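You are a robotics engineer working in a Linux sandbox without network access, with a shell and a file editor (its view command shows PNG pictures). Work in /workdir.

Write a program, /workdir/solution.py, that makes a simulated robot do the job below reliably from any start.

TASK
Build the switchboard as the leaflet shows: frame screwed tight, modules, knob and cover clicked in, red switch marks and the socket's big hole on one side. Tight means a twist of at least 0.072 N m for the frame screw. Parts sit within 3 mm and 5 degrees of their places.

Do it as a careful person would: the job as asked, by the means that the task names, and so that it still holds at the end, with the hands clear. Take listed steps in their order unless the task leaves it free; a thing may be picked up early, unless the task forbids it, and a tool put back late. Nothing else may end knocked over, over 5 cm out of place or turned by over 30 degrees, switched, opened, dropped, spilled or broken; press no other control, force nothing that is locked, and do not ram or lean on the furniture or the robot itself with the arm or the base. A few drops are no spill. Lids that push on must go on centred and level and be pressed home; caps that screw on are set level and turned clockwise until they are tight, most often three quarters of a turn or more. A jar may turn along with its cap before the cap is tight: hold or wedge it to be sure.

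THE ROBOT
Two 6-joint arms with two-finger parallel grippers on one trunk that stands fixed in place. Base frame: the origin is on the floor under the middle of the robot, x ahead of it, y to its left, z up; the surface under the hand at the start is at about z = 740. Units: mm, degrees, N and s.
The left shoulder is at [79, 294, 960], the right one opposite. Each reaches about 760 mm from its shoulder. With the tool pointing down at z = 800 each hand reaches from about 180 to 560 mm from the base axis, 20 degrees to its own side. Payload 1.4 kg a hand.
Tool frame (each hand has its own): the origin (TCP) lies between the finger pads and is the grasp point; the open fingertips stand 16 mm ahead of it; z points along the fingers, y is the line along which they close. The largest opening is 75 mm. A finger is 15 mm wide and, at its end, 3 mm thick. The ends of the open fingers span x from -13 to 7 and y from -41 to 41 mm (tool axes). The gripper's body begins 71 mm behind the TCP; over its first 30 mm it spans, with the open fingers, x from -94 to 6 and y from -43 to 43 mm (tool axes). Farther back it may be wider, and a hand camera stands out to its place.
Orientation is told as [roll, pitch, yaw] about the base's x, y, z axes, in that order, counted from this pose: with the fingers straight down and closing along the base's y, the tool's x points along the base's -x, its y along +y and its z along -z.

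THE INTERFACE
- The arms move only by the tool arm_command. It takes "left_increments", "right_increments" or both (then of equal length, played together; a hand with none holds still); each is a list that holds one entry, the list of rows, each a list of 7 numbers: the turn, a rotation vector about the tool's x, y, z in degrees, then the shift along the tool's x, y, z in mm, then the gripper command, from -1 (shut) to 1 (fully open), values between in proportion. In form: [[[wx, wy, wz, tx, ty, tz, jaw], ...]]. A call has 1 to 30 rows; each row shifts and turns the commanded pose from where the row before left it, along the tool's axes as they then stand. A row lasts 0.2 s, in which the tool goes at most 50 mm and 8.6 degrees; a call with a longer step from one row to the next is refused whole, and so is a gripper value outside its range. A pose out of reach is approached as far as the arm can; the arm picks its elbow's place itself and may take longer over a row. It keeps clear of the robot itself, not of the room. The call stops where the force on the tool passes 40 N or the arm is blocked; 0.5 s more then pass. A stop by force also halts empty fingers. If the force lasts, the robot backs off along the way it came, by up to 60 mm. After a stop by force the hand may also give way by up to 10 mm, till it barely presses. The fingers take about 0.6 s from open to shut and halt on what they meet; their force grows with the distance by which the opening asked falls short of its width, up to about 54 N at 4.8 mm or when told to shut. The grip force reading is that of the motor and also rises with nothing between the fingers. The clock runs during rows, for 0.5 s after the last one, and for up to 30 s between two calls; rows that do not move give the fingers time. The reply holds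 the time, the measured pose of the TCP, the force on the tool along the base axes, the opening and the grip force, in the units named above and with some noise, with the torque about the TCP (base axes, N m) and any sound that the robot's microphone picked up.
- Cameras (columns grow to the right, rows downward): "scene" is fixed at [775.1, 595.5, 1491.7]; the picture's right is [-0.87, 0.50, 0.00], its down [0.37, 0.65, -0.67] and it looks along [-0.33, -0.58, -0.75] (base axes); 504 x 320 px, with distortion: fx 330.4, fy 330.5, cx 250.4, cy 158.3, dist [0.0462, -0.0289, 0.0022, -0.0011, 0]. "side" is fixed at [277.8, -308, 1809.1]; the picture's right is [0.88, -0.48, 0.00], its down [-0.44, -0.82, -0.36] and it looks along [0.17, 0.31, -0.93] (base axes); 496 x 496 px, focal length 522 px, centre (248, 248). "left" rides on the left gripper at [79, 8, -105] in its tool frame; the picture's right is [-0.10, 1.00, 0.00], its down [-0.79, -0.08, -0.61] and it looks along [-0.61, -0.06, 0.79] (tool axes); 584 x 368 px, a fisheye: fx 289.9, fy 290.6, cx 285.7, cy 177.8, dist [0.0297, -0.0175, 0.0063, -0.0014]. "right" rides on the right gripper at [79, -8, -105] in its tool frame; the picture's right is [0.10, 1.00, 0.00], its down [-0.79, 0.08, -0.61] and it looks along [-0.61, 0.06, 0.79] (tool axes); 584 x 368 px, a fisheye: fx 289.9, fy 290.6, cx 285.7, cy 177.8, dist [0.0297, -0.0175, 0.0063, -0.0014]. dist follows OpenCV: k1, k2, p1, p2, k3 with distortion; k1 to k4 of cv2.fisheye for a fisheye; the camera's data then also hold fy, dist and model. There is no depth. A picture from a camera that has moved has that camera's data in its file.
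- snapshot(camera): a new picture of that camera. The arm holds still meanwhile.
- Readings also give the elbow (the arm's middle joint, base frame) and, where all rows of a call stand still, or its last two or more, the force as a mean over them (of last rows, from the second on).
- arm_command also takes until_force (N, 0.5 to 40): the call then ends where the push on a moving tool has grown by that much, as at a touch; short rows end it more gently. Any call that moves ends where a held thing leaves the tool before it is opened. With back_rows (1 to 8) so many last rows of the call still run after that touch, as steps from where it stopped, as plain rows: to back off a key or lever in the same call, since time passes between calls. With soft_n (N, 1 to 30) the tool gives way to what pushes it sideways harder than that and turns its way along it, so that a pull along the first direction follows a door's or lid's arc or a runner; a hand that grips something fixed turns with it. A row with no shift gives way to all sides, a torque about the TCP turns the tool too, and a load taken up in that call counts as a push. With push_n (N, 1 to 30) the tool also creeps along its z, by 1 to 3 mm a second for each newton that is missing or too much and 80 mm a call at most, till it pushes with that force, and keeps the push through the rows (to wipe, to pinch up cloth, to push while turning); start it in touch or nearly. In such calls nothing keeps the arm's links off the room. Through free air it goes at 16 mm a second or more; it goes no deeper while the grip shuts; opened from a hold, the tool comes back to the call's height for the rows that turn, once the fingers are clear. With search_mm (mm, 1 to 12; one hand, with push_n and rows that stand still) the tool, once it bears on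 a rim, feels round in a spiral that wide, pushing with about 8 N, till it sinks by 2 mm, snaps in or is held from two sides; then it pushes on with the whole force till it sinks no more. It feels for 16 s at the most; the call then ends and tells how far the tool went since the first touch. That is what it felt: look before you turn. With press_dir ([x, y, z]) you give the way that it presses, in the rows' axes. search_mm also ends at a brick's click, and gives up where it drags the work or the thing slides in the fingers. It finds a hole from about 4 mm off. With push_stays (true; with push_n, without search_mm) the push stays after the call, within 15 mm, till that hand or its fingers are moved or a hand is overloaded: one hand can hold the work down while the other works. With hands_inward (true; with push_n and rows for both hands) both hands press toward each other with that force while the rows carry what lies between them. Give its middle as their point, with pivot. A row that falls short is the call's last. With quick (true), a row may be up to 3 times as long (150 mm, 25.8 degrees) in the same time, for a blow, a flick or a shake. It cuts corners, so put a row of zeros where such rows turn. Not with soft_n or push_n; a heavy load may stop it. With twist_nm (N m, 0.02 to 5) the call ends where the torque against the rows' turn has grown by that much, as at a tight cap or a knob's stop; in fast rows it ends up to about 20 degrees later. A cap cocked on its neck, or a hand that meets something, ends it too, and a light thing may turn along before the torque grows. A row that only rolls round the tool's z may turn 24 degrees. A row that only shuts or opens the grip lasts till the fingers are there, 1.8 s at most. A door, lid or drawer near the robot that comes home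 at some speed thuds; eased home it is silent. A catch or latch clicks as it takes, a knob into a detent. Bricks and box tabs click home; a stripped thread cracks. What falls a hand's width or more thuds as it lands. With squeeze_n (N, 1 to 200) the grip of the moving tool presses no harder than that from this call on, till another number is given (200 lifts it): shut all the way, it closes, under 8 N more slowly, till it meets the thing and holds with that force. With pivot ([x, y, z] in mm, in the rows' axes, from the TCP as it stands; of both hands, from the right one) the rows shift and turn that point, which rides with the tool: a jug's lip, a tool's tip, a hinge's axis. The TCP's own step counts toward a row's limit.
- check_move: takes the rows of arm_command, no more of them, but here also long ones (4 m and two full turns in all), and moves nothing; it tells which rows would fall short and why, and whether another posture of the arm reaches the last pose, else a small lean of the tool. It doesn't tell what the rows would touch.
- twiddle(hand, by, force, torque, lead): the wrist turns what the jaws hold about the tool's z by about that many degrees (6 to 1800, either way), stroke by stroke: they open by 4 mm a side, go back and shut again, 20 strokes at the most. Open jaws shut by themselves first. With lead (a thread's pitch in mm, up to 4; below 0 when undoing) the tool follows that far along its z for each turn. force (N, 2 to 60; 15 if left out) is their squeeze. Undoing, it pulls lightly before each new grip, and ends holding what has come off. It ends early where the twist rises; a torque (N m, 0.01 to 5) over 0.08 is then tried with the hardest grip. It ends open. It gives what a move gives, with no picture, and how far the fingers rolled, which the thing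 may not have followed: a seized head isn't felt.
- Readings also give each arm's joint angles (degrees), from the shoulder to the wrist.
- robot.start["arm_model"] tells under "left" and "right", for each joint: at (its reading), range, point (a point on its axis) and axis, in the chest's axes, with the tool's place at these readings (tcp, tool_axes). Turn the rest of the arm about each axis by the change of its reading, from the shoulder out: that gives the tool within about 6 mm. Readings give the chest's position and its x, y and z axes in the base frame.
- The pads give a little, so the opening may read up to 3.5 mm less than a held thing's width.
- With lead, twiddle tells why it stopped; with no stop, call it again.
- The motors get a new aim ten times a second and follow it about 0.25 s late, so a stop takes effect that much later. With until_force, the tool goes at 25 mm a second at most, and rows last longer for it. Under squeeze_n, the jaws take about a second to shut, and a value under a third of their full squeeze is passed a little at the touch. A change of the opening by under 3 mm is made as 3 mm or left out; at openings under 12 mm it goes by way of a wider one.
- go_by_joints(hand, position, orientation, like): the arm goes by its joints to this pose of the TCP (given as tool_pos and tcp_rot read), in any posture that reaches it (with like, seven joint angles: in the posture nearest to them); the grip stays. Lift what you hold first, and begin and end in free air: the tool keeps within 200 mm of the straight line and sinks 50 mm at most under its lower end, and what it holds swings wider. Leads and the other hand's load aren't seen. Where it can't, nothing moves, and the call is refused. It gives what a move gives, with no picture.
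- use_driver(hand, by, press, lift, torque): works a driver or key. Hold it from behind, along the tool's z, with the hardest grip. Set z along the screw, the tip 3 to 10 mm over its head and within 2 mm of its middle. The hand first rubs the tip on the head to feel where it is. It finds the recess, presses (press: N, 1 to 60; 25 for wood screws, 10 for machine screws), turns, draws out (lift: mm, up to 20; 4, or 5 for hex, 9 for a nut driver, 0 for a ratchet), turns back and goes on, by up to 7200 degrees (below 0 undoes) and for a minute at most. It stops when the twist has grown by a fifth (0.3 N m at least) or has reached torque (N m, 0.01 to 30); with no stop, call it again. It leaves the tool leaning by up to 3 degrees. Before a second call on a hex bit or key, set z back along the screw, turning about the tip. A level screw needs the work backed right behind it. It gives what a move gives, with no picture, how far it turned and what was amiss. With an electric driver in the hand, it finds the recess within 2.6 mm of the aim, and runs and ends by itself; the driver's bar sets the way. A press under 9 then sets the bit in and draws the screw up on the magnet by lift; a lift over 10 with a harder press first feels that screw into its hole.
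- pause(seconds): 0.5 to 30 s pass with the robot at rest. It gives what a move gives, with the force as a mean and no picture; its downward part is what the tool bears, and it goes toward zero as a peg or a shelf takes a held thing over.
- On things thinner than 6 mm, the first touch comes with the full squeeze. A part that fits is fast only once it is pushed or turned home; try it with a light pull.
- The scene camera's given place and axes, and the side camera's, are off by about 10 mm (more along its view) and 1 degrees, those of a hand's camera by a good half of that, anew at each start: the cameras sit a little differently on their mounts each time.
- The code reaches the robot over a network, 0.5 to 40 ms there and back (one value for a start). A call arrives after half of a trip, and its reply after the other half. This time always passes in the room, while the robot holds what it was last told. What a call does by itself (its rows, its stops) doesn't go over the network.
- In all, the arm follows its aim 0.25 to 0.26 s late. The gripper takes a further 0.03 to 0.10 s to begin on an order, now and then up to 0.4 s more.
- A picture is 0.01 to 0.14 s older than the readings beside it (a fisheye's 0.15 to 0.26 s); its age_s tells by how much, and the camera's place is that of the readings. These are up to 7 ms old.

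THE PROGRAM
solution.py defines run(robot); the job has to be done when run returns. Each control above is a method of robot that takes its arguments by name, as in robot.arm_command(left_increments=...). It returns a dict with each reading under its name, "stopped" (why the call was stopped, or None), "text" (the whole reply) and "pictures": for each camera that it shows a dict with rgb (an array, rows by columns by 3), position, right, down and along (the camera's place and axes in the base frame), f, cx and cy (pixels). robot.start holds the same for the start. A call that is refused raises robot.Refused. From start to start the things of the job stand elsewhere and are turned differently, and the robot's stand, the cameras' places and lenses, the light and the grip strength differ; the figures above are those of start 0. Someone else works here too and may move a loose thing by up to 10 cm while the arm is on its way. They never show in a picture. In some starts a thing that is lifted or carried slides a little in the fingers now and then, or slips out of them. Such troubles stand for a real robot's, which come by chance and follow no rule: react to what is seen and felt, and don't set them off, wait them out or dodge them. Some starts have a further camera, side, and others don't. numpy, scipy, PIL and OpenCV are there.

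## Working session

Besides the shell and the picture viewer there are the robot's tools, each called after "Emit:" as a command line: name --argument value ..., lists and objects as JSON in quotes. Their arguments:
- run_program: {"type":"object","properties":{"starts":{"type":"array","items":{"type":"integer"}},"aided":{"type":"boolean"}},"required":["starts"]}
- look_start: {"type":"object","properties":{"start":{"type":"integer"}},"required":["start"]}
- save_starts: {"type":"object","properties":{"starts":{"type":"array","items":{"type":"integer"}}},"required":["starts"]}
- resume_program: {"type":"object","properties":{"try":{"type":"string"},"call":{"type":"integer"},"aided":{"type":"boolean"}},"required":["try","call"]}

Start 0 reads:
time_s: 0.0
left_tool_pos: [345.9, 189.6, 972.4]
left_tcp_rot: [-0.5, -0.2, -0.1]
left_force: [0.5, -0.3, 0.5]
left_wrist_torque: [0.0, -0.01, 0.01]
left_grip_width: 75.0
left_finger_force: 0.0
left_joint angles: [18.3, 16.3, 0.0, 87.6, 75.8, 89.6, 18.2]
left_elbow: [148.9, 270.1, 1212.9]
right_tool_pos: [266.5, -455.2, 1024.3]
right_tcp_rot: [-0.8, -0.1, -0.3]
right_force: [1.5, -0.4, 0.1]
right_wrist_torque: [-0.03, -0.01, 0.01]
right_grip_width: 75.0
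right_finger_force: 0.1
right_joint angles: [-31.5, 5.2, 0.0, 89.1, 85.3, 90.6, -31.2]
right_elbow: [98.1, -323.1, 1222.7]
chest position: [0.2, -0.0, 960.1]
chest axes: [[1.0, 0.0, 0.0], [0.0, 1.0, 0.0], [0.0, 0.0, 1.0]]
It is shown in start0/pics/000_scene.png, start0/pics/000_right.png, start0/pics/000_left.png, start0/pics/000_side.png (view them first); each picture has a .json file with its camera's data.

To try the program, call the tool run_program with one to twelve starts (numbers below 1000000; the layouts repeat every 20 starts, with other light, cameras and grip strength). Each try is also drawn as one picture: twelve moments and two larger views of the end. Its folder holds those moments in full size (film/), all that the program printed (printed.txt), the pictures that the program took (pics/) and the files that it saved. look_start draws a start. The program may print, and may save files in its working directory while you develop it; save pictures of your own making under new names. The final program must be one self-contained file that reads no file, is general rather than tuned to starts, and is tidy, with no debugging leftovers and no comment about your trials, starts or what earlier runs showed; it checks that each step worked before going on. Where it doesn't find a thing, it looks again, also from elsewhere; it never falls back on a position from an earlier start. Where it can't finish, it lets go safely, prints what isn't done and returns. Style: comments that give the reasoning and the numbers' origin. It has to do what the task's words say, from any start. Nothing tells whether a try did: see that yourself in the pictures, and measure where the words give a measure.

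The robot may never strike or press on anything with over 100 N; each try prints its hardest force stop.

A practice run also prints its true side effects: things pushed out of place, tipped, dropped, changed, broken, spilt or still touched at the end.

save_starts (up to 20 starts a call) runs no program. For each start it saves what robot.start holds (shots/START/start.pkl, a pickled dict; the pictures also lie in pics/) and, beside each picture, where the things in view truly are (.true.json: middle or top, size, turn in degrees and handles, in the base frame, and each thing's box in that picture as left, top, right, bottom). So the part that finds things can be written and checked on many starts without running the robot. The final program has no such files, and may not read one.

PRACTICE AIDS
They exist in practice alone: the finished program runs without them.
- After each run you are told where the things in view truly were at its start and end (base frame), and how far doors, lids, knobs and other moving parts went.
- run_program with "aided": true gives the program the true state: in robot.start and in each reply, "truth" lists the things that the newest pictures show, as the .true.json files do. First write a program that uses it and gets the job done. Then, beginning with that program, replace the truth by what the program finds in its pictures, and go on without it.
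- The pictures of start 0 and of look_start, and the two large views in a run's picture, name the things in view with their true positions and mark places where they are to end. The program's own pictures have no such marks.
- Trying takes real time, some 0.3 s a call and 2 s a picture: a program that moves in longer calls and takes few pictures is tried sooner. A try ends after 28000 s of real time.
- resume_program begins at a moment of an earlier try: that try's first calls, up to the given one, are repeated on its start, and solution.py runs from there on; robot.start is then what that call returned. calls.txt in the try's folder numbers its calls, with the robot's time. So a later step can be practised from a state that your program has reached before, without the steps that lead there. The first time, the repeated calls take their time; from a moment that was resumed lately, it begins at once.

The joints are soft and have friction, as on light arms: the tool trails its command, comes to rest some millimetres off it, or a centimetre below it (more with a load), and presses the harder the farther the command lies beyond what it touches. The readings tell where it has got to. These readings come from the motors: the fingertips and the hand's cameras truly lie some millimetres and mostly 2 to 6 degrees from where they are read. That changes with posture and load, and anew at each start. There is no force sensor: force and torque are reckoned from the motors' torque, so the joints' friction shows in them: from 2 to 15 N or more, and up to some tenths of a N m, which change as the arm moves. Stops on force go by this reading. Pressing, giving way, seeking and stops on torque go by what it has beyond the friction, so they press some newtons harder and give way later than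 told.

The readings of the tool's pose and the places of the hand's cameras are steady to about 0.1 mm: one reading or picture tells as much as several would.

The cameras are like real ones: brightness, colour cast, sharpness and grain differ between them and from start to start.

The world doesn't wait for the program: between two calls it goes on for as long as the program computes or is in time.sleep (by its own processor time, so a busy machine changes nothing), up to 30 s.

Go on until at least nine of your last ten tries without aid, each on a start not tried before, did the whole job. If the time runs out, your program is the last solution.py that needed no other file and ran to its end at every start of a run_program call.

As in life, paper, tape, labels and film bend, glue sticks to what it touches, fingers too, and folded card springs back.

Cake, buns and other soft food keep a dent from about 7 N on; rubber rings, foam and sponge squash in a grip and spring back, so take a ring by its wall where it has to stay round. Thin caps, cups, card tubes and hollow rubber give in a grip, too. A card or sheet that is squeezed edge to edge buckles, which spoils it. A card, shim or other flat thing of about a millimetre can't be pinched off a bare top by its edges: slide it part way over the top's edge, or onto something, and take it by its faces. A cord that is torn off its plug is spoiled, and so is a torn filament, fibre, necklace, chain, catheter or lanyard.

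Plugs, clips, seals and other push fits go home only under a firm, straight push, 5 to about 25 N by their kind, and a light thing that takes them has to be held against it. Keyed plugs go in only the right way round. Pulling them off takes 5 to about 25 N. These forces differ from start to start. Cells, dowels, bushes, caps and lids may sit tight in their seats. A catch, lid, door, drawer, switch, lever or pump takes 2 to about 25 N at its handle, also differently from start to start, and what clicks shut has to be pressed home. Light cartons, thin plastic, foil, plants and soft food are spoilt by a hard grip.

```bash
cd /workdir && ls -laR . | head -50 && cat start0/pics/*.json; nproc; free -g; python3 -c "import numpy, scipy, cv2, PIL; print(numpy.__version__, scipy.__version__, cv2.__version__, PIL.__version__)"; python3 --version
```

```text
.:
total 16
drwxr-xr-x  4 agent agent 4096 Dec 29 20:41 .
drwxr-xr-x 22 root  root  4096 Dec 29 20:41 ..
drwxr-xr-x  2 agent agent 4096 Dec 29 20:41 pics
drwxr-xr-x  3 agent agent 4096 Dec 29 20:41 start0

./pics:
total 8
drwxr-xr-x 2 agent agent 4096 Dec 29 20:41 .
drwxr-xr-x 4 agent agent 4096 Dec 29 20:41 ..

./start0:
total 12
drwxr-xr-x 3 agent agent 4096 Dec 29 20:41 .
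drwxr-xr-x 4 agent agent 4096 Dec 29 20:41 ..
drwxr-xr-x 2 agent agent 4096 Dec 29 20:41 pics

./start0/pics:
total 1224
drwxr-xr-x 2 agent agent   4096 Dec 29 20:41 .
drwxr-xr-x 3 agent agent   4096 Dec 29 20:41 ..
-rw-r--r-- 1 agent agent    274 Jan  1  1970 000_left.json
-rw-r--r-- 1 agent agent 276293 Jan  1  1970 000_left.png
-rw-r--r-- 1 agent agent    274 Jan  1  1970 000_right.json
-rw-r--r-- 1 agent agent 306006 Jan  1  1970 000_right.png
-rw-r--r-- 1 agent agent    272 Jan  1  1970 000_scene.json
-rw-r--r-- 1 agent agent 277958 Jan  1  1970 000_scene.png
-rw-r--r-- 1 agent agent    196 Jan  1  1970 000_side.json
-rw-r--r-- 1 agent agent 362158 Jan  1  1970 000_side.png
{"position": [266.1, 198.7, 1077.7], "right": [0.0999, 0.995, -0.0089], "down": [0.7845, -0.0733, 0.6158], "along": [0.6121, -0.0685, -0.7879], "f": 289.9, "cx": 285.7, "cy": 177.8, "fy": 290.6, "dist": [0.0297, -0.0175, 0.0063, -0.0014], "model": "fisheye", "age_s": 0.196}{"position": [187.1, -462.3, 1128.5], "right": [-0.0918, 0.9957, -0.0134], "down": [0.7866, 0.0807, 0.6122], "along": [0.6106, 0.0456, -0.7907], "f": 289.9, "cx": 285.7, "cy": 177.8, "fy": 290.6, "dist": [0.0297, -0.0175, 0.0063, -0.0014], "model": "fisheye", "age_s": 0.22}{"position": [775.1, 595.5, 1491.7], "right": [-0.8664, 0.4993, 0.0], "down": [0.372, 0.6456, -0.667], "along": [-0.333, -0.5779, -0.7451], "f": 330.4, "cx": 250.4, "cy": 158.3, "fy": 330.5, "dist": [0.0462, -0.0289, 0.0022, -0.0011, 0], "model": "radial", "age_s": 0.048}{"position": [277.8, -308.0, 1809.1], "right": [0.8795, -0.4759, 0.0], "down": [-0.4446, -0.8217, -0.3566], "along": [0.1697, 0.3136, -0.9343], "f": 521.8, "cx": 248.0, "cy": 248.0, "age_s": 0.05}2
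               total        used        free      shared  buff/cache   available
Mem:               3           0           3           0           0           3
Swap:              0           0           0
2.3.5 1.16.1 4.12.0 12.3.0
Python 3.13.15
```

View /workdir/start0/pics/000_scene.png

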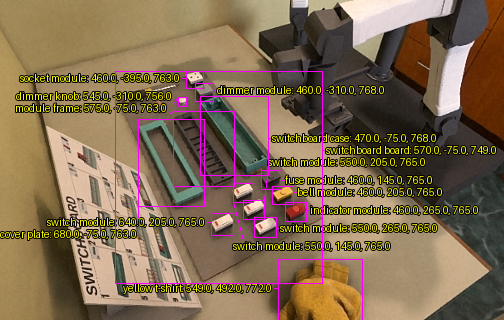

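View /workdir/start0/pics/000_right.png

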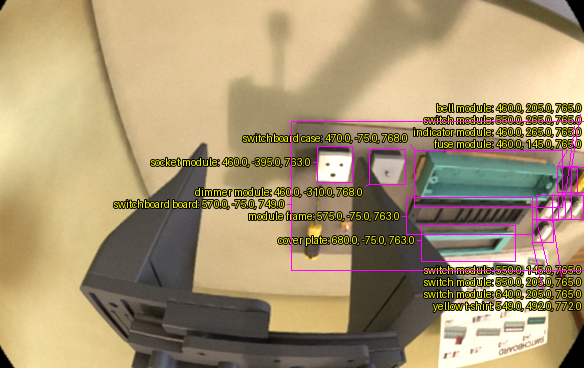

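View /workdir/start0/pics/000_left.png

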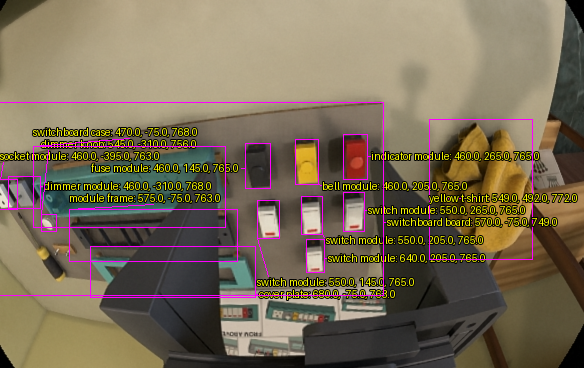

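View /workdir/start0/pics/000_side.png

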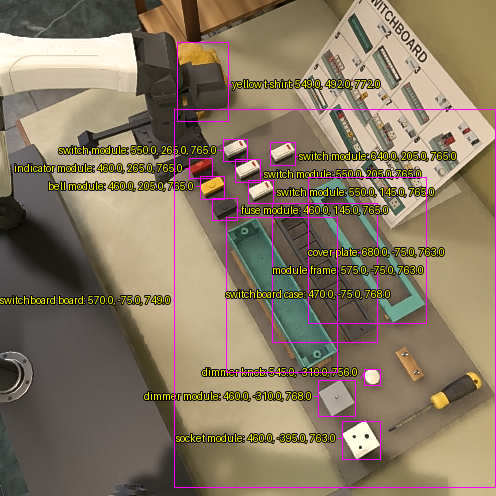

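Emit:
save_starts --starts '[0,1,2,3,4,5,6,7,8,9,10,11,12,13,14,15,16,17,18,19]'

```text
shots/0: start.pkl, pics/000_scene.true.json, pics/000_right.true.json, pics/000_left.true.json, pics/000_side.true.json
shots/1: start.pkl, pics/000_scene.true.json, pics/000_right.true.json, pics/000_left.true.json, pics/000_side.true.json
shots/2: start.pkl, pics/000_scene.true.json, pics/000_right.true.json, pics/000_left.true.json, pics/000_side.true.json
shots/3: start.pkl, pics/000_scene.true.json, pics/000_right.true.json, pics/000_left.true.json, pics/000_side.true.json
shots/4: start.pkl, pics/000_scene.true.json, pics/000_right.true.json, pics/000_left.true.json, pics/000_side.true.json
shots/5: start.pkl, pics/000_scene.true.json, pics/000_right.true.json, pics/000_left.true.json, pics/000_side.true.json
shots/6: start.pkl, pics/000_scene.true.json, pics/000_right.true.json, pics/000_left.true.json, pics/000_side.true.json
shots/7: start.pkl, pics/000_scene.true.json, pics/000_right.true.json, pics/000_left.true.json, pics/000_side.true.json
shots/8: start.pkl, pics/000_scene.true.json, pics/000_right.true.json, pics/000_left.true.json, pics/000_side.true.json
shots/9: start.pkl, pics/000_scene.true.json, pics/000_right.true.json, pics/000_left.true.json, pics/000_side.true.json
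shots/10: start.pkl, pics/000_scene.true.json, pics/000_right.true.json, pics/000_left.true.json, pics/000_side.true.json
shots/11: start.pkl, pics/000_scene.true.json, pics/000_right.true.json, pics/000_left.true.json, pics/000_side.true.json
shots/12: start.pkl, pics/000_scene.true.json, pics/000_right.true.json, pics/000_left.true.json, pics/000_side.true.json
shots/13: start.pkl, pics/000_scene.true.json, pics/000_right.true.json, pics/000_left.true.json, pics/000_side.true.json
shots/14: start.pkl, pics/000_scene.true.json, pics/000_right.true.json, pics/000_left.true.json, pics/000_side.true.json
shots/15: start.pkl, pics/000_scene.true.json, pics/000_right.true.json, pics/000_left.true.json, pics/000_side.true.json
shots/16: start.pkl, pics/000_scene.true.json, pics/000_right.true.json, pics/000_left.true.json, pics/000_side.true.json
shots/17: start.pkl, pics/000_scene.true.json, pics/000_right.true.json, pics/000_left.true.json, pics/000_side.true.json
shots/18: start.pkl, pics/000_scene.true.json, pics/000_right.true.json, pics/000_left.true.json, pics/000_side.true.json
shots/19: start.pkl, pics/000_scene.true.json, pics/000_right.true.json, pics/000_left.true.json, pics/000_side.true.json
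```

```bash
cd /workdir && ls -R shots | head -40; cat shots/0/pics/*scene*.true.json
```

```text
shots:
0
1
10
11
12
13
14
15
16
17
18
19
2
3
4
5
6
7
8
9

shots/0:
pics
start.pkl

shots/0/pics:
000_left.json
000_left.png
000_left.true.json
000_right.json
000_right.png
000_right.true.json
000_scene.json
000_scene.png
000_scene.true.json
000_side.json
000_side.png
000_side.true.json

{"time_s": 0.0, "things": [{"name": "module frame", "centre": [575.0, -75.0, 763.0], "size": [314.0, 62.0, 10.0], "yaw": -90.0, "tilt": 0, "foot_top_z": [758.0, 768.0], "box": [173, 111, 234, 186]}, {"name": "fuse module", "centre": [460.0, 145.0, 765.0], "size": [24.0, 50.0, 34.0], "yaw": -90.0, "tilt": 0, "foot_top_z": [748.0, 782.0], "box": [261, 170, 281, 189]}, {"name": "indicator module", "centre": [460.0, 265.0, 765.0], "size": [24.0, 50.0, 34.0], "yaw": -90.0, "tilt": 0, "foot_top_z": [748.0, 781.0], "box": [285, 202, 306, 221]}, {"name": "switch module", "centre": [550.0, 145.0, 765.0], "size": [24.0, 50.0, 34.0], "yaw": -90.0, "tilt": 0, "foot_top_z": [748.0, 782.0], "box": [233, 183, 253, 202]}, {"name": "switch module", "centre": [550.0, 205.0, 765.0], "size": [24.0, 50.0, 34.0], "yaw": -90.0, "tilt": 0, "foot_top_z": [748.0, 782.0], "box": [243, 200, 264, 219]}, {"name": "switch module", "centre": [550.0, 265.0, 765.0], "size": [24.0, 50.0, 34.0], "yaw": -90.0, "tilt": 0, "foot_top_z": [748.0, 782.0], "box": [254, 217, 276, 237]}, {"name": "switch module", "centre": [640.0, 205.0, 765.0], "size": [24.0, 50.0, 34.0], "yaw": -90.0, "tilt": 0, "foot_top_z": [748.0, 782.0], "box": [211, 213, 233, 235]}, {"name": "bell module", "centre": [460.0, 205.0, 765.0], "size": [24.0, 50.0, 34.0], "yaw": -90.0, "tilt": 0, "foot_top_z": [748.0, 782.0], "box": [272, 186, 293, 204]}, {"name": "dimmer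 module", "centre": [460.0, -310.0, 768.0], "size": [49.0, 50.0, 41.0], "yaw": -90.0, "tilt": 0, "foot_top_z": [748.0, 789.0], "box": [195, 83, 213, 101]}, {"name": "socket module", "centre": [460.0, -395.0, 763.0], "size": [49.0, 50.0, 31.0], "yaw": -90.0, "tilt": 0, "foot_top_z": [748.0, 779.0], "box": [186, 71, 203, 88]}, {"name": "dimmer knob", "centre": [545.0, -310.0, 756.0], "size": [28.0, 28.0, 16.0], "yaw": -90.0, "tilt": 0, "foot_top_z": [748.0, 764.0], "box": [178, 97, 186, 106]}, {"name": "cover plate", "centre": [680.0, -75.0, 763.0], "size": [332.0, 80.0, 11.0], "yaw": -90.0, "tilt": 0, "foot_top_z": [758.0, 769.0], "box": [138, 119, 204, 206]}, {"name": "switchboard case", "centre": [470.0, -75.0, 768.0], "size": [324.0, 72.0, 40.0], "yaw": -90.0, "tilt": 0, "foot_top_z": [748.0, 788.0], "box": [200, 96, 268, 175]}, {"name": "yellow t-shirt", "centre": [549.0, 492.0, 772.0], "corners": [[432.0, 445.0, 748.0], [505.0, 393.0, 742.0], [649.0, 563.0, 743.0], [600.0, 593.0, 744.0]], "top_z": 851.0, "own_corners": [[545.0, 571.0, 741.0], [553.0, 499.0, 741.0], [451.0, 443.0, 741.0], [626.0, 547.0, 741.0]], "lies_open": 0.2, "neck": [526.0, 408.0, 745.0], "box": [278, 259, 362, 322]}, {"name": "switchboard board", "centre": [570.0, -75.0, 749.0], "size": [760.0, 340.0, 18.0], "yaw": -90.0, "tilt": 0, "foot_top_z": [740.0, 758.0], "box": [115, 71, 322, 283]}]}
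```

```bash
cd /workdir && cat > peek.py <<'E'
import pickle, json, numpy as np
for s in range(20):
    st=pickle.load(open(f'shots/{s}/start.pkl','rb'))
    if s==0:
        for k,v in st.items():
            if k!='pictures': print(k, v)
        for c,p in st['pictures'].items():
            print(c,{k:(v if k!='rgb' else v.shape) for k,v in p.items()})
    th={}
    for c in st['pictures']:
        t=json.load(open(f'shots/{s}/pics/000_{c}.true.json'))
        for x in t['things']:
            th[(x['name'],tuple(x['centre']))]=x
    print('=====',s,list(st['pictures']), st['left_tool_pos'], st['right_tool_pos'], st['chest position'])
    if s<4:
      for k,x in sorted(th.items()):
        print('  ',x['name'],x['centre'],x.get('size'),x.get('yaw'),x.get('foot_top_z'))
E
python3 peek.py
```

```text
stopped None
text time_s: 0.0
left_tool_pos: [345.9, 189.6, 972.4]
left_tcp_rot: [-0.5, -0.2, -0.1]
left_force: [0.5, -0.3, 0.5]
left_wrist_torque: [0.0, -0.01, 0.01]
left_grip_width: 75.0
left_finger_force: 0.0
left_joint angles: [18.3, 16.3, 0.0, 87.6, 75.8, 89.6, 18.2]
left_elbow: [148.9, 270.1, 1212.9]
right_tool_pos: [266.5, -455.2, 1024.3]
right_tcp_rot: [-0.8, -0.1, -0.3]
right_force: [1.5, -0.4, 0.1]
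right_wrist_torque: [-0.03, -0.01, 0.01]
right_grip_width: 75.0
right_finger_force: 0.1
right_joint angles: [-31.5, 5.2, 0.0, 89.1, 85.3, 90.6, -31.2]
right_elbow: [98.1, -323.1, 1222.7]
chest position: [0.2, -0.0, 960.1]
chest axes: [[1.0, 0.0, 0.0], [0.0, 1.0, 0.0], [0.0, 0.0, 1.0]]
time_s 0.0
left_tool_pos [345.9, 189.6, 972.4]
left_tcp_rot [-0.5, -0.2, -0.1]
left_force [0.5, -0.3, 0.5]
left_wrist_torque [0.0, -0.01, 0.01]
left_grip_width 75.0
left_finger_force 0.0
left_joint angles [18.3, 16.3, 0.0, 87.6, 75.8, 89.6, 18.2]
left_elbow [148.9, 270.1, 1212.9]
right_tool_pos [266.5, -455.2, 1024.3]
right_tcp_rot [-0.8, -0.1, -0.3]
right_force [1.5, -0.4, 0.1]
right_wrist_torque [-0.03, -0.01, 0.01]
right_grip_width 75.0
right_finger_force 0.1
right_joint angles [-31.5, 5.2, 0.0, 89.1, 85.3, 90.6, -31.2]
right_elbow [98.1, -323.1, 1222.7]
chest position [0.2, -0.0, 960.1]
chest axes [[1.0, 0.0, 0.0], [0.0, 1.0, 0.0], [0.0, 0.0, 1.0]]
arm_model {'left': {'at': [18.29, 16.29, 0.0, 87.57, 75.76, 89.57, 18.16], 'range': [[-148.0, 173.0], [-88.0, 118.0], [0.0, 0.0], [2.0, 175.0], [-88.0, 88.0], [2.0, 178.0], [-118.0, 118.0]], 'point': [[60.0, 300.0, -40.9], [79.0, 293.7, 0.0], [79.0, 293.7, 0.0], [149.3, 270.5, 253.4], [388.8, 191.3, 253.0], [426.8, 178.8, 179.2], [389.4, 190.8, 143.7]], 'axis': [[0.0, 0.0, -1.0], [0.3138, 0.9495, 0.0], [0.0, 0.0, 0.0], [0.3138, 0.9495, 0.0], [0.3138, 0.9495, 0.0], [0.9495, -0.3138, 0.0067], [-0.0039, 0.0093, 1.0]], 'slides': [False, False, False, False, False, False, False], 'tcp': [345.9, 189.7, 12.5], 'tool_axes': [[-1.0, 0.0022, -0.004], [0.0023, 1.0, -0.0093], [0.0039, -0.0093, -1.0]]}, 'right': {'at': [-31.47, 5.21, 0.0, 89.05, 85.25, 90.61, -31.16], 'range': [[-148.0, 173.0], [-88.0, 118.0], [0.0, 0.0], [2.0, 175.0], [-88.0, 88.0], [2.0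, 178.0], [-118.0, 118.0]], 'point': [[60.0, -300.0, -40.9], [77.1, -310.4, 0.0], [77.1, -310.4, 0.0], [97.5, -322.9, 262.9], [309.7, -452.8, 304.5], [343.9, -473.8, 230.9], [310.3, -453.6, 195.2]], 'axis': [[0.0, 0.0, 1.0], [0.522, 0.8529, 0.0], [0.0, 0.0, 0.0], [0.522, 0.8529, 0.0], [0.522, 0.8529, 0.0], [-0.8529, 0.522, -0.0084], [0.0017, -0.0134, -0.9999]], 'slides': [False, False, False, False, False, False, False], 'tcp': [266.5, -455.2, 64.2], 'tool_axes': [[-1.0, 0.0054, -0.0017], [0.0055, 0.9999, -0.0134], [0.0017, -0.0134, -0.9999]]}}
scene {'position': array([ 775.1,  595.5, 1491.7]), 'right': array([-0.8664,  0.4993,  0.    ]), 'down': array([ 0.372 ,  0.6456, -0.667 ]), 'along': array([-0.333 , -0.5779, -0.7451]), 'f': 330.4, 'cx': 250.4, 'cy': 158.3, 'fy': 330.5, 'dist': array([ 0.0462, -0.0289,  0.0022, -0.0011,  0.    ]), 'model': 'radial', 'age_s': 0.048, 'rgb': (320, 504, 3)}
right {'position': array([ 187.1, -462.3, 1128.5]), 'right': array([-0.0918,  0.9957, -0.0134]), 'down': array([0.7866, 0.0807, 0.6122]), 'along': array([ 0.6106,  0.0456, -0.7907]), 'f': 289.9, 'cx': 285.7, 'cy': 177.8, 'fy': 290.6, 'dist': array([ 0.0297, -0.0175,  0.0063, -0.0014]), 'model': 'fisheye', 'age_s': 0.22, 'rgb': (368, 584, 3)}
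left {'position': array([ 266.1,  198.7, 1077.7]), 'right': array([ 0.0999,  0.995 , -0.0089]), 'down': array([ 0.7845, -0.0733,  0.6158]), 'along': array([ 0.6121, -0.0685, -0.7879]), 'f': 289.9, 'cx': 285.7, 'cy': 177.8, 'fy': 290.6, 'dist': array([ 0.0297, -0.0175,  0.0063, -0.0014]), 'model': 'fisheye', 'age_s': 0.196, 'rgb': (368, 584, 3)}
side {'position': array([ 277.8, -308. , 1809.1]), 'right': array([ 0.8795, -0.4759,  0.    ]), 'down': array([-0.4446, -0.8217, -0.3566]), 'along': array([ 0.1697,  0.3136, -0.9343]), 'f': 521.8, 'cx': 248.0, 'cy': 248.0, 'age_s': 0.05, 'rgb': (496, 496, 3)}
===== 0 ['scene', 'right', 'left', 'side'] [345.9, 189.6, 972.4] [266.5, -455.2, 1024.3] [0.2, -0.0, 960.1]
   bell module [460.0, 205.0, 765.0] [24.0, 50.0, 34.0] -90.0 [748.0, 782.0]
   cover plate [680.0, -75.0, 763.0] [332.0, 80.0, 11.0] -90.0 [758.0, 769.0]
   dimmer knob [545.0, -310.0, 756.0] [28.0, 28.0, 16.0] -90.0 [748.0, 764.0]
   dimmer module [460.0, -310.0, 768.0] [49.0, 50.0, 41.0] -90.0 [748.0, 789.0]
   fuse module [460.0, 145.0, 765.0] [24.0, 50.0, 34.0] -90.0 [748.0, 782.0]
   indicator module [460.0, 265.0, 765.0] [24.0, 50.0, 34.0] -90.0 [748.0, 781.0]
   module frame [575.0, -75.0, 763.0] [314.0, 62.0, 10.0] -90.0 [758.0, 768.0]
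   socket module [460.0, -395.0, 763.0] [49.0, 50.0, 31.0] -90.0 [748.0, 779.0]
   switch module [550.0, 145.0, 765.0] [24.0, 50.0, 34.0] -90.0 [748.0, 782.0]
   switch module [550.0, 205.0, 765.0] [24.0, 50.0, 34.0] -90.0 [748.0, 782.0]
   switch module [550.0, 265.0, 765.0] [24.0, 50.0, 34.0] -90.0 [748.0, 782.0]
   switch module [640.0, 205.0, 765.0] [24.0, 50.0, 34.0] -90.0 [748.0, 782.0]
   switchboard board [570.0, -75.0, 749.0] [760.0, 340.0, 18.0] -90.0 [740.0, 758.0]
   switchboard case [470.0, -75.0, 768.0] [324.0, 72.0, 40.0] -90.0 [748.0, 788.0]
   yellow t-shirt [549.0, 492.0, 772.0] None None None
===== 1 ['scene', 'right', 'left', 'side'] [257.5, 469.5, 970.9] [311.0, -119.7, 972.2] [0.1, -0.0, 959.8]
   bell module [460.0, 205.0, 765.0] [24.0, 50.0, 34.0] -90.0 [748.0, 782.0]
   cover plate [680.0, -75.0, 763.0] [332.0, 80.0, 11.0] -90.0 [758.0, 769.0]
   dimmer knob [545.0, -310.0, 756.0] [28.0, 28.0, 16.0] -90.0 [748.0, 764.0]
   dimmer module [460.0, -310.0, 768.0] [49.0, 50.0, 41.0] -90.0 [748.0, 789.0]
   frame screw [625.0, -305.0, 759.0] [9.0, 9.0, 22.0] -90.0 [748.0, 770.0]
   fuse module [460.0, 145.0, 765.0] [24.0, 50.0, 34.0] -90.0 [748.0, 782.0]
   indicator module [460.0, 265.0, 765.0] [24.0, 50.0, 34.0] -90.0 [748.0, 781.0]
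   module frame [575.0, -75.0, 763.0] [314.0, 62.0, 10.0] -90.0 [758.0, 768.0]
   socket module [460.0, -395.0, 763.0] [49.0, 50.0, 31.0] -90.0 [748.0, 779.0]
   switch module [550.0, 145.0, 765.0] [24.0, 50.0, 34.0] -90.0 [748.0, 782.0]
   switch module [550.0, 205.0, 765.0] [24.0, 50.0, 34.0] -90.0 [748.0, 782.0]
   switch module [550.0, 265.0, 765.0] [24.0, 50.0, 34.0] -90.0 [748.0, 782.0]
   switch module [640.0, 205.0, 765.0] [24.0, 50.0, 34.0] -90.0 [748.0, 782.0]
   switchboard board [570.0, -75.0, 749.0] [760.0, 340.0, 18.0] -90.0 [740.0, 758.0]
   switchboard case [470.0, -75.0, 768.0] [324.0, 72.0, 40.0] -90.0 [748.0, 788.0]
   yellow t-shirt [549.0, 492.0, 772.0] None None None
===== 2 ['scene', 'right', 'left', 'side'] [257.6, 469.4, 971.3] [266.8, -454.9, 1020.9] [0.1, 0.0, 959.9]
   bell module [460.0, 205.0, 765.0] [24.0, 50.0, 34.0] -90.0 [748.0, 782.0]
   cover plate [680.0, -75.0, 763.0] [332.0, 80.0, 11.0] -90.0 [758.0, 769.0]
   dimmer knob [545.0, -310.0, 756.0] [28.0, 28.0, 16.0] -90.0 [748.0, 764.0]
   dimmer module [460.0, -310.0, 768.0] [49.0, 50.0, 41.0] -90.0 [748.0, 789.0]
   fuse module [460.0, 145.0, 765.0] [24.0, 50.0, 34.0] -90.0 [748.0, 782.0]
   indicator module [460.0, 265.0, 765.0] [24.0, 50.0, 34.0] -90.0 [748.0, 781.0]
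   module frame [575.0, -75.0, 763.0] [314.0, 62.0, 10.0] -90.0 [758.0, 768.0]
   socket module [460.0, -395.0, 763.0] [49.0, 50.0, 31.0] -90.0 [748.0, 779.0]
   switch module [550.0, 145.0, 765.0] [24.0, 50.0, 34.0] -90.0 [748.0, 782.0]
   switch module [550.0, 205.0, 765.0] [24.0, 50.0, 34.0] -90.0 [748.0, 782.0]
   switch module [550.0, 265.0, 765.0] [24.0, 50.0, 34.0] -90.0 [748.0, 782.0]
   switch module [640.0, 205.0, 765.0] [24.0, 50.0, 34.0] -90.0 [748.0, 782.0]
   yellow t-shirt [549.0, 492.0, 772.0] None None None
===== 3 ['scene', 'right', 'left', 'side'] [256.4, 469.3, 970.3] [315.1, -107.9, 972.3] [0.1, 0.1, 960.1]
   bell module [460.0, 205.0, 765.0] [24.0, 50.0, 34.0] -90.0 [748.0, 782.0]
   cover plate [680.0, -75.0, 763.0] [332.0, 80.0, 11.0] -90.0 [758.0, 769.0]
   dimmer knob [545.0, -310.0, 756.0] [28.0, 28.0, 16.0] -90.0 [748.0, 764.0]
   dimmer module [460.0, -310.0, 768.0] [49.0, 50.0, 41.0] -90.0 [748.0, 789.0]
   fuse module [460.0, 145.0, 765.0] [24.0, 50.0, 34.0] -90.0 [748.0, 782.0]
   indicator module [460.0, 265.0, 765.0] [24.0, 50.0, 34.0] -90.0 [748.0, 781.0]
   module frame [575.0, -75.0, 763.0] [314.0, 62.0, 10.0] -90.0 [758.0, 768.0]
   socket module [460.0, -395.0, 763.0] [49.0, 50.0, 31.0] -90.0 [748.0, 779.0]
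   switch module [550.0, 145.0, 765.0] [24.0, 50.0, 34.0] -90.0 [748.0, 782.0]
   switch module [550.0, 205.0, 765.0] [24.0, 50.0, 34.0] -90.0 [748.0, 782.0]
   switch module [550.0, 265.0, 765.0] [24.0, 50.0, 34.0] -90.0 [748.0, 782.0]
   switch module [640.0, 205.0, 765.0] [24.0, 50.0, 34.0] -90.0 [748.0, 782.0]
   switchboard board [570.0, -75.0, 749.0] [760.0, 340.0, 18.0] -90.0 [740.0, 758.0]
   switchboard case [470.0, -75.0, 768.0] [324.0, 72.0, 40.0] -90.0 [748.0, 788.0]
   yellow t-shirt [549.0, 492.0, 772.0] None None None
===== 4 ['scene', 'right', 'left', 'side'] [256.9, 468.9, 971.6] [306.9, -125.0, 972.3] [0.1, 0.1, 960.0]
===== 5 ['scene', 'right', 'left', 'side'] [345.3, 192.4, 972.2] [317.6, -101.1, 972.2] [0.2, 0.1, 959.8]
===== 6 ['scene', 'right', 'left', 'side'] [257.8, 470.6, 971.2] [302.5, -138.9, 972.0] [0.0, 0.0, 960.0]
===== 7 ['scene', 'right', 'left', 'side'] [257.0, 469.3, 970.9] [266.2, -455.6, 970.9] [0.0, 0.1, 960.2]
===== 8 ['scene', 'right', 'left', 'side'] [256.3, 468.4, 971.0] [266.2, -455.5, 970.3] [0.0, -0.0, 960.1]
===== 9 ['scene', 'right', 'left', 'side'] [256.2, 468.2, 970.6] [266.6, -455.0, 1018.9] [0.0, -0.0, 960.0]
===== 10 ['scene', 'right', 'left', 'side'] [340.1, 202.4, 971.9] [266.1, -455.4, 970.6] [-0.1, 0.0, 960.0]
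===== 11 ['scene', 'right', 'left', 'side'] [257.5, 469.7, 971.0] [300.2, -142.4, 972.0] [-0.0, -0.0, 960.0]
===== 12 ['scene', 'right', 'left', 'side'] [254.9, 466.4, 1020.2] [268.2, -458.4, 994.3] [0.0, -0.1, 960.2]
===== 13 ['scene', 'right', 'left', 'side'] [258.1, 467.8, 971.0] [314.7, -109.1, 972.3] [-0.1, -0.1, 959.9]
===== 14 ['scene', 'right', 'left', 'side'] [257.2, 470.4, 971.3] [265.5, -455.5, 971.4] [0.1, -0.0, 960.0]
===== 15 ['scene', 'right', 'left', 'side'] [255.0, 467.2, 993.1] [267.2, -456.3, 970.9] [0.0, 0.0, 960.0]
===== 16 ['scene', 'right', 'left', 'side'] [257.9, 470.3, 971.0] [305.6, -132.7, 1000.5] [-0.0, -0.1, 960.1]
===== 17 ['scene', 'right', 'left', 'side'] [257.3, 469.3, 970.6] [304.1, -136.2, 972.3] [0.1, -0.1, 960.1]
===== 18 ['scene', 'right', 'left', 'side'] [344.1, 193.6, 971.9] [304.6, -131.5, 1005.8] [-0.1, -0.0, 960.1]
===== 19 ['scene', 'right', 'left', 'side'] [259.2, 471.2, 1017.5] [299.9, -144.6, 1012.5] [0.0, 0.2, 960.0]
```

```bash
cd /workdir && cat > peek.py <<'E'
import pickle, json, numpy as np
from PIL import Image
base=None
for s in range(20):
    st=pickle.load(open(f'shots/{s}/start.pkl','rb'))
    th={}
    for c in st['pictures']:
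        t=json.load(open(f'shots/{s}/pics/000_{c}.true.json'))
        for x in t['things']:
            th[(x['name'],tuple(x['centre']))]=x
    if base is None: base=th
    print('=====',s, 'side', st['pictures']['side']['position'], st['pictures']['side']['f'],'scene', st['pictures']['scene']['position'], st['pictures']['left']['f'], st['pictures']['left']['rgb'].shape)
    for k,x in sorted(th.items()):
        if k not in base: print('  ',x['name'],x['centre'],x.get('size'),x.get('yaw'),x.get('foot_top_z'))
ims=[Image.fromarray(pickle.load(open(f'shots/{s}/start.pkl','rb'))['pictures']['side']['rgb']) for s in range(20)]
print([i.size for i in ims])
W=Image.new('RGB',(496*4,496*3))
for i,im in enumerate(ims[:12]): W.paste(im.resize((496,496)),((i%4)*496,(i//4)*496))
W.save('m_side.png')
E
python3 peek.py
```

```text
===== 0 side [ 277.8 -308.  1809.1] 521.8 scene [ 775.1  595.5 1491.7] 289.9 (368, 584, 3)
===== 1 side [  18.2   36.6 2132. ] 681.4 scene [ 301.4  553.8 1684.9] 289.9 (368, 584, 3)
   frame screw [625.0, -305.0, 759.0] [9.0, 9.0, 22.0] -90.0 [748.0, 770.0]
===== 2 side [ 316.3  -15.1 1876.2] 476.1 scene [ 337.   674.7 1601.3] 289.9 (368, 584, 3)
===== 3 side [  66.1 -159.2 2134.3] 602.4 scene [ 304.4  620.9 1628.1] 289.9 (368, 584, 3)
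===== 4 side [ 193.6  299.9 2153.8] 681.4 scene [ 264.6  686.7 1553.9] 289.9 (368, 584, 3)
===== 5 side [ 612.8  -70.2 1786.9] 519.8 scene [ 316.7 -613.1 1582.6] 289.9 (368, 584, 3)
===== 6 side [ 231.   -22.4 1837.9] 583.8 scene [ 316.3  788.9 1460.9] 289.9 (368, 584, 3)
===== 7 side [ 660.4  144.2 1862.7] 516.8 scene [ 114.   445.8 1694.6] 289.9 (368, 584, 3)
   cross screwdriver [620.0, -410.0, 763.0] [204.0, 34.0, 31.0] -180.0 [748.0, 779.0]
===== 8 side [ 268.4 -110.4 1848.5] 497.0 scene [ 474.8  731.2 1542.4] 289.9 (368, 584, 3)
   cross screwdriver [620.0, -410.0, 763.0] [204.0, 34.0, 31.0] -180.0 [748.0, 779.0]
   frame screw [625.0, -305.0, 759.0] [9.0, 9.0, 22.0] -90.0 [748.0, 770.0]
===== 9 side [ 129.3 -167.6 2173. ] 630.3 scene [ 522.6  727.8 1545. ] 289.9 (368, 584, 3)
===== 10 side [ 286.5  -15.8 1835. ] 544.1 scene [ 478.4 -621.6 1679.4] 289.9 (368, 584, 3)
   frame screw [625.0, -345.0, 759.0] [9.0, 9.0, 22.0] -90.0 [748.0, 770.0]
   frame screw [625.0, -305.0, 759.0] [9.0, 9.0, 22.0] -90.0 [748.0, 770.0]
===== 11 side [ 190.4  331.2 2144.8] 681.4 scene [ 289.6  637.7 1609.2] 289.9 (368, 584, 3)
===== 12 side [ -37.8    8.5 2132.5] 681.4 scene [ 269.8 -634.7 1612.7] 289.9 (368, 584, 3)
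   cross screwdriver [620.0, -410.0, 763.0] [204.0, 34.0, 31.0] -180.0 [748.0, 779.0]
===== 13 side [ 311.    56.2 1849.4] 472.2 scene [ 482.6  772.9 1486.8] 289.9 (368, 584, 3)
   frame screw [625.0, -345.0, 759.0] [9.0, 9.0, 22.0] -90.0 [748.0, 770.0]
   frame screw [625.0, -305.0, 759.0] [9.0, 9.0, 22.0] -90.0 [748.0, 770.0]
===== 14 side [ 593.   -32.6 1870.3] 490.6 scene [ 199.2  571.6 1634.6] 289.9 (368, 584, 3)
   cross screwdriver [620.0, -410.0, 763.0] [204.0, 34.0, 31.0] -180.0 [748.0, 779.0]
===== 15 side [ 235.   251.7 1823.1] 555.1 scene [ 263.2 -512.9 1707. ] 289.9 (368, 584, 3)
   cross screwdriver [620.0, -410.0, 763.0] [204.0, 34.0, 31.0] -180.0 [748.0, 779.0]
===== 16 side [ 291.4 -250.6 1808.2] 513.2 scene [ 264.4  600.4 1641.4] 289.9 (368, 584, 3)
===== 17 side [ 236.   -84.2 1831.4] 461.8 scene [ 239.   541.4 1678.1] 289.9 (368, 584, 3)
===== 18 side [ 238.5 -307.4 1776. ] 519.2 scene [ 447.6  482.  1662. ] 289.9 (368, 584, 3)
===== 19 side [ 317.6   23.1 1855.9] 443.9 scene [ 344.1  677.1 1588. ] 289.9 (368, 584, 3)
[(496, 496), (496, 496), (496, 496), (496, 496), (496, 496), (496, 496), (496, 496), (496, 496), (496, 496), (496, 496), (496, 496), (496, 496), (496, 496), (496, 496), (496, 496), (496, 496), (496, 496), (496, 496), (496, 496), (496, 496)]
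```

View /workdir/m_side.png

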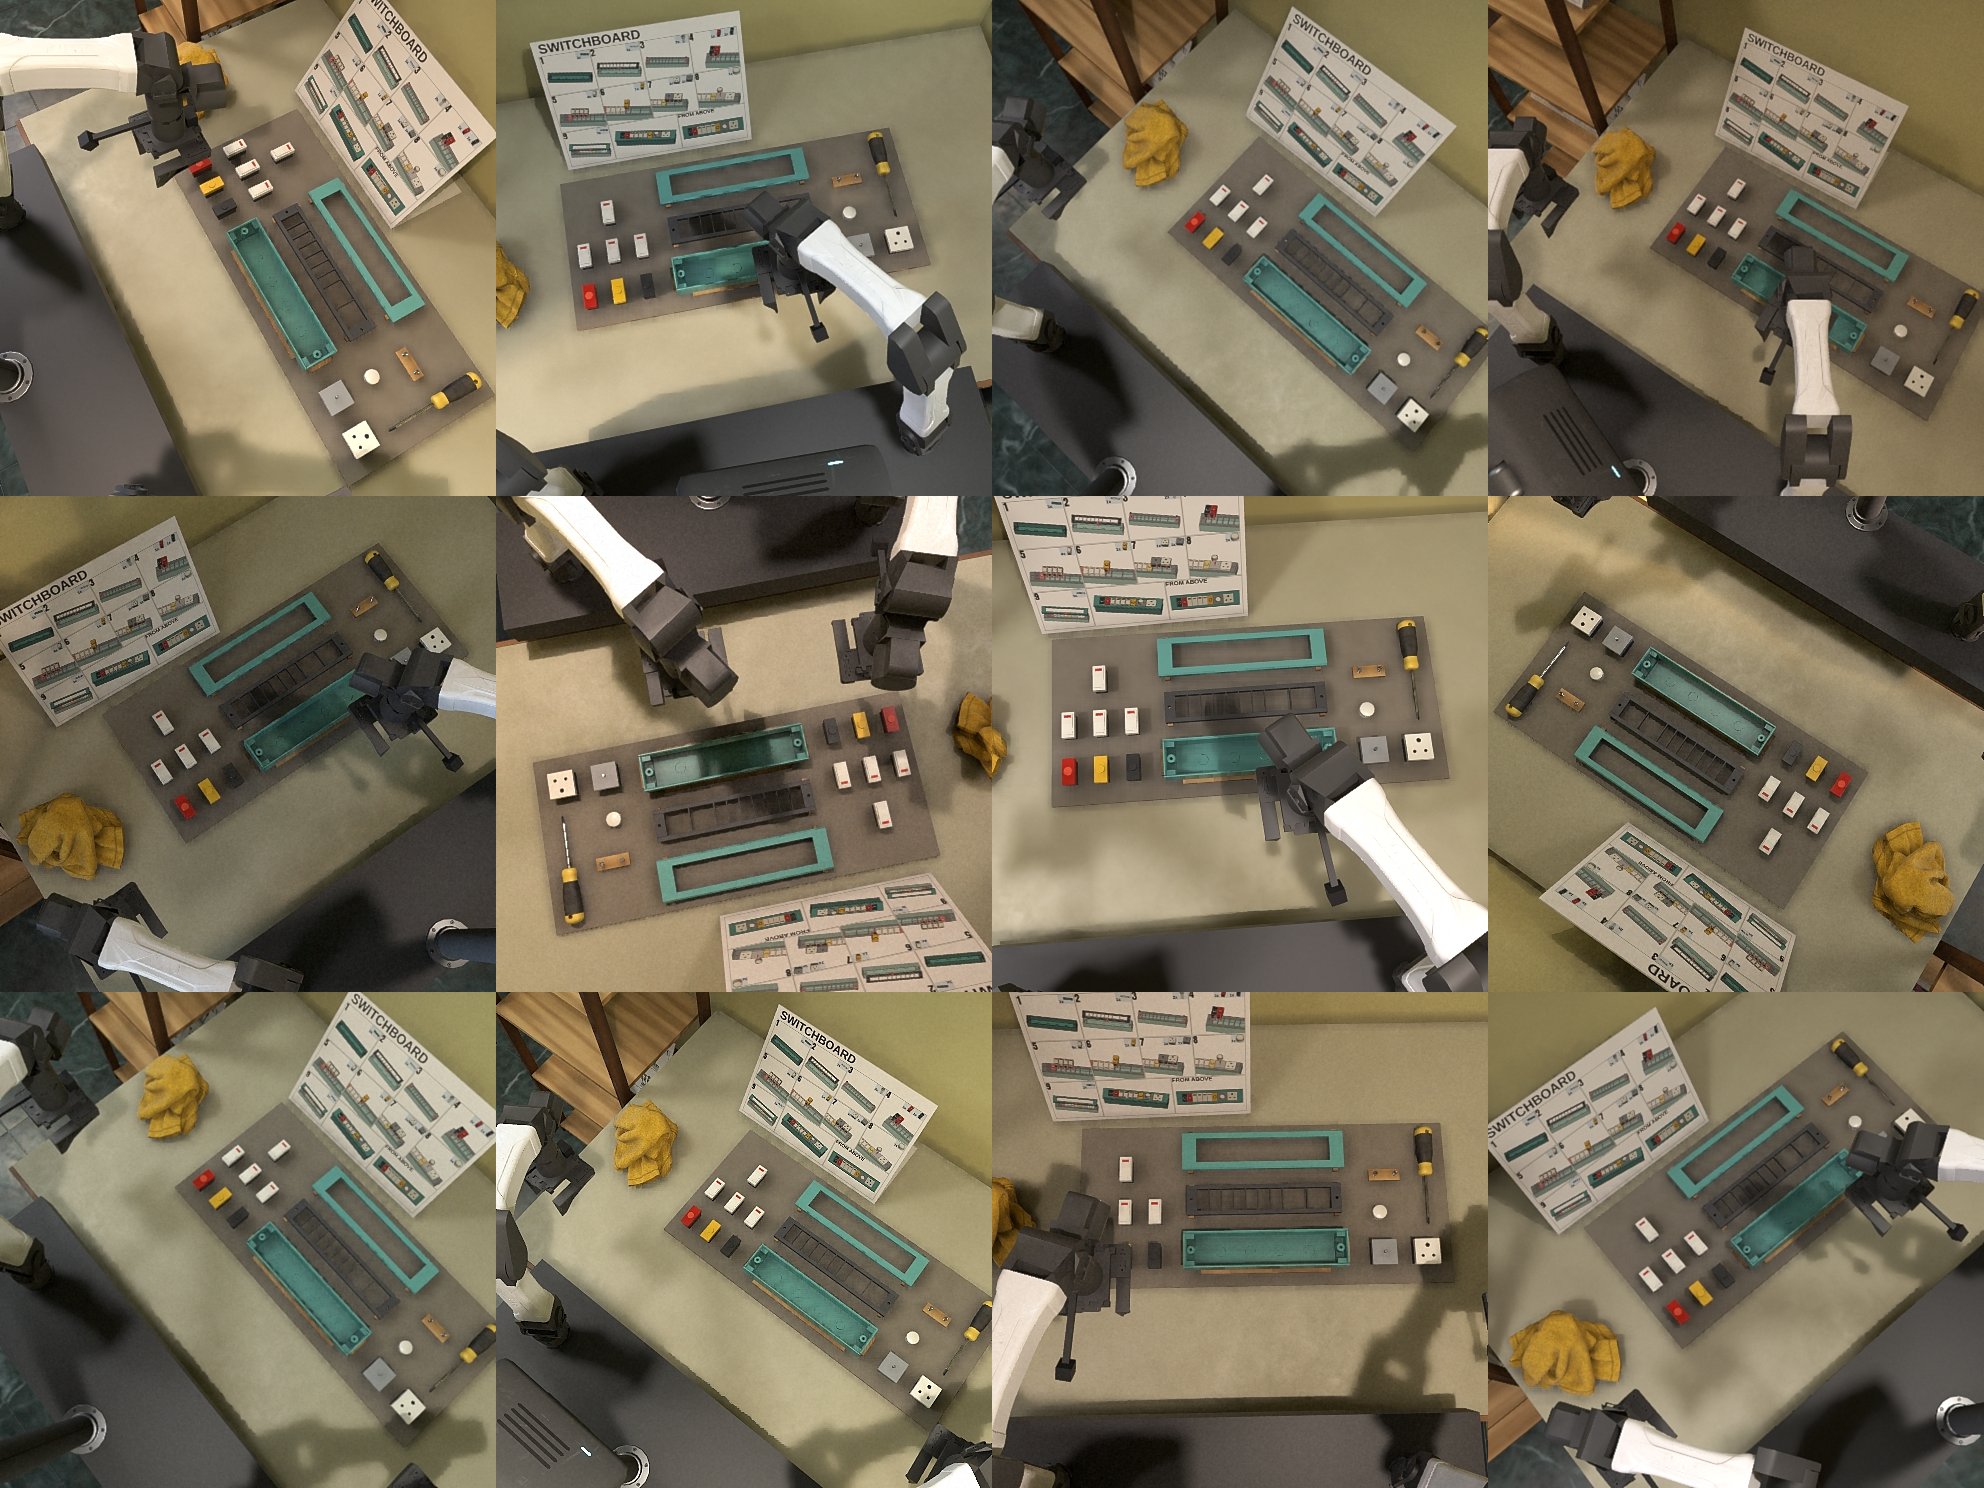

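```bash
mkdir -p /workdir/dev && cd /workdir && cat > dev/base.py <<'E'
import numpy as np, cv2, pickle, time
from scipy.spatial.transform import Rotation as Rot

R0 = np.diag([-1.0, 1.0, -1.0])
def rpy_to_R(rpy):
    return Rot.from_euler('xyz', rpy, degrees=True).as_matrix() @ R0
def R_to_rpy(R):
    return Rot.from_matrix(R @ R0.T).as_euler('xyz', degrees=True)

class Arm:
    def __init__(s, robot, name):
        s.robot, s.name = robot, name
        s.jaw = 1.0
        s.take(robot.start)
    def take(s, r):
        s.r = r
        s.p = np.array(r[s.name + '_tool_pos'], float)
        s.R = rpy_to_R(r[s.name + '_tcp_rot'])
        return r
    def rows(s, p0, Ra, p1, Rb, step=40, turn=8, jaw=None, n=None):
        jaw = s.jaw if jaw is None else jaw
        rv = Rot.from_matrix(Ra.T @ Rb).as_rotvec()
        if n is None:
            n = max(1, int(np.ceil(np.linalg.norm(p1 - p0) / step)), int(np.ceil(np.degrees(np.linalg.norm(rv)) / turn)))
        out = []
        Rk = Ra
        for k in range(n):
            out.append(list(np.degrees(rv / n)) + list(Rk.T @ (p1 - p0) / n) + [jaw])
            Rk = Rk @ Rot.from_rotvec(rv / n).as_matrix()
        return [[float(x) for x in r] for r in out]
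    def cmd(s, rows, **kw):
        return s.take(s.robot.arm_command(**{s.name + '_increments': [rows]}, **kw))
    def move(s, p, R, **kw):
        rows = s.rows(s.p, s.R, np.array(p, float), R, step=kw.pop('step', 40))
        for i in range(0, len(rows), 30):
            r = s.cmd(rows[i:i + 30], **kw)
        return r
E
cat > dev/t1.py <<'E'
def run(robot):
    L, Rr = Arm(robot, 'left'), Arm(robot, 'right')
    log = []
    def go(a, p, rpy):
        r = a.move(p, rpy_to_R(rpy))
        print(a.name, p, rpy, '->', a.p, r[a.name+'_tcp_rot'], r['stopped'], r[a.name+'_joint angles'], r[a.name+'_force'], list(r['pictures']))
        r = robot.snapshot(camera=a.name)
        log.append(r)
        return r
    r = go(L, [450, 200, 972], [0, 0, 0])
    print(r['text'])
    go(L, [600, 200, 960], [0, -20, 0])
    go(L, [700, 200, 930], [0, -30, 0])
    go(L, [700, 100, 930], [0, -30, 0])
    go(L, [700, 0, 930], [0, -30, 0])
    go(L, [560, 200, 900], [0, 0, 0])
    go(L, [470, 200, 850], [0, 0, 0])
    go(L, [350, 300, 950], [0, 0, 0])
    go(Rr, [460, -350, 950], [0, 0, 0])
    go(Rr, [460, -350, 850], [0, 0, 0])
    go(Rr, [600, -350, 850], [0, 0, 0])
    go(Rr, [470, -200, 850], [0, 0, 0])
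    go(Rr, [570, -200, 850], [0, 0, 0])
    go(Rr, [670, -200, 850], [0, 0, 0])
    go(Rr, [570, -75, 850], [0, 0, 0])
    go(Rr, [470, 50, 850], [0, 0, 0])
    print(Rr.r['text'])
    pickle.dump(log, open('log.pkl', 'wb'))
E
cat dev/base.py dev/t1.py > solution.py
```

```text
(no output)
```

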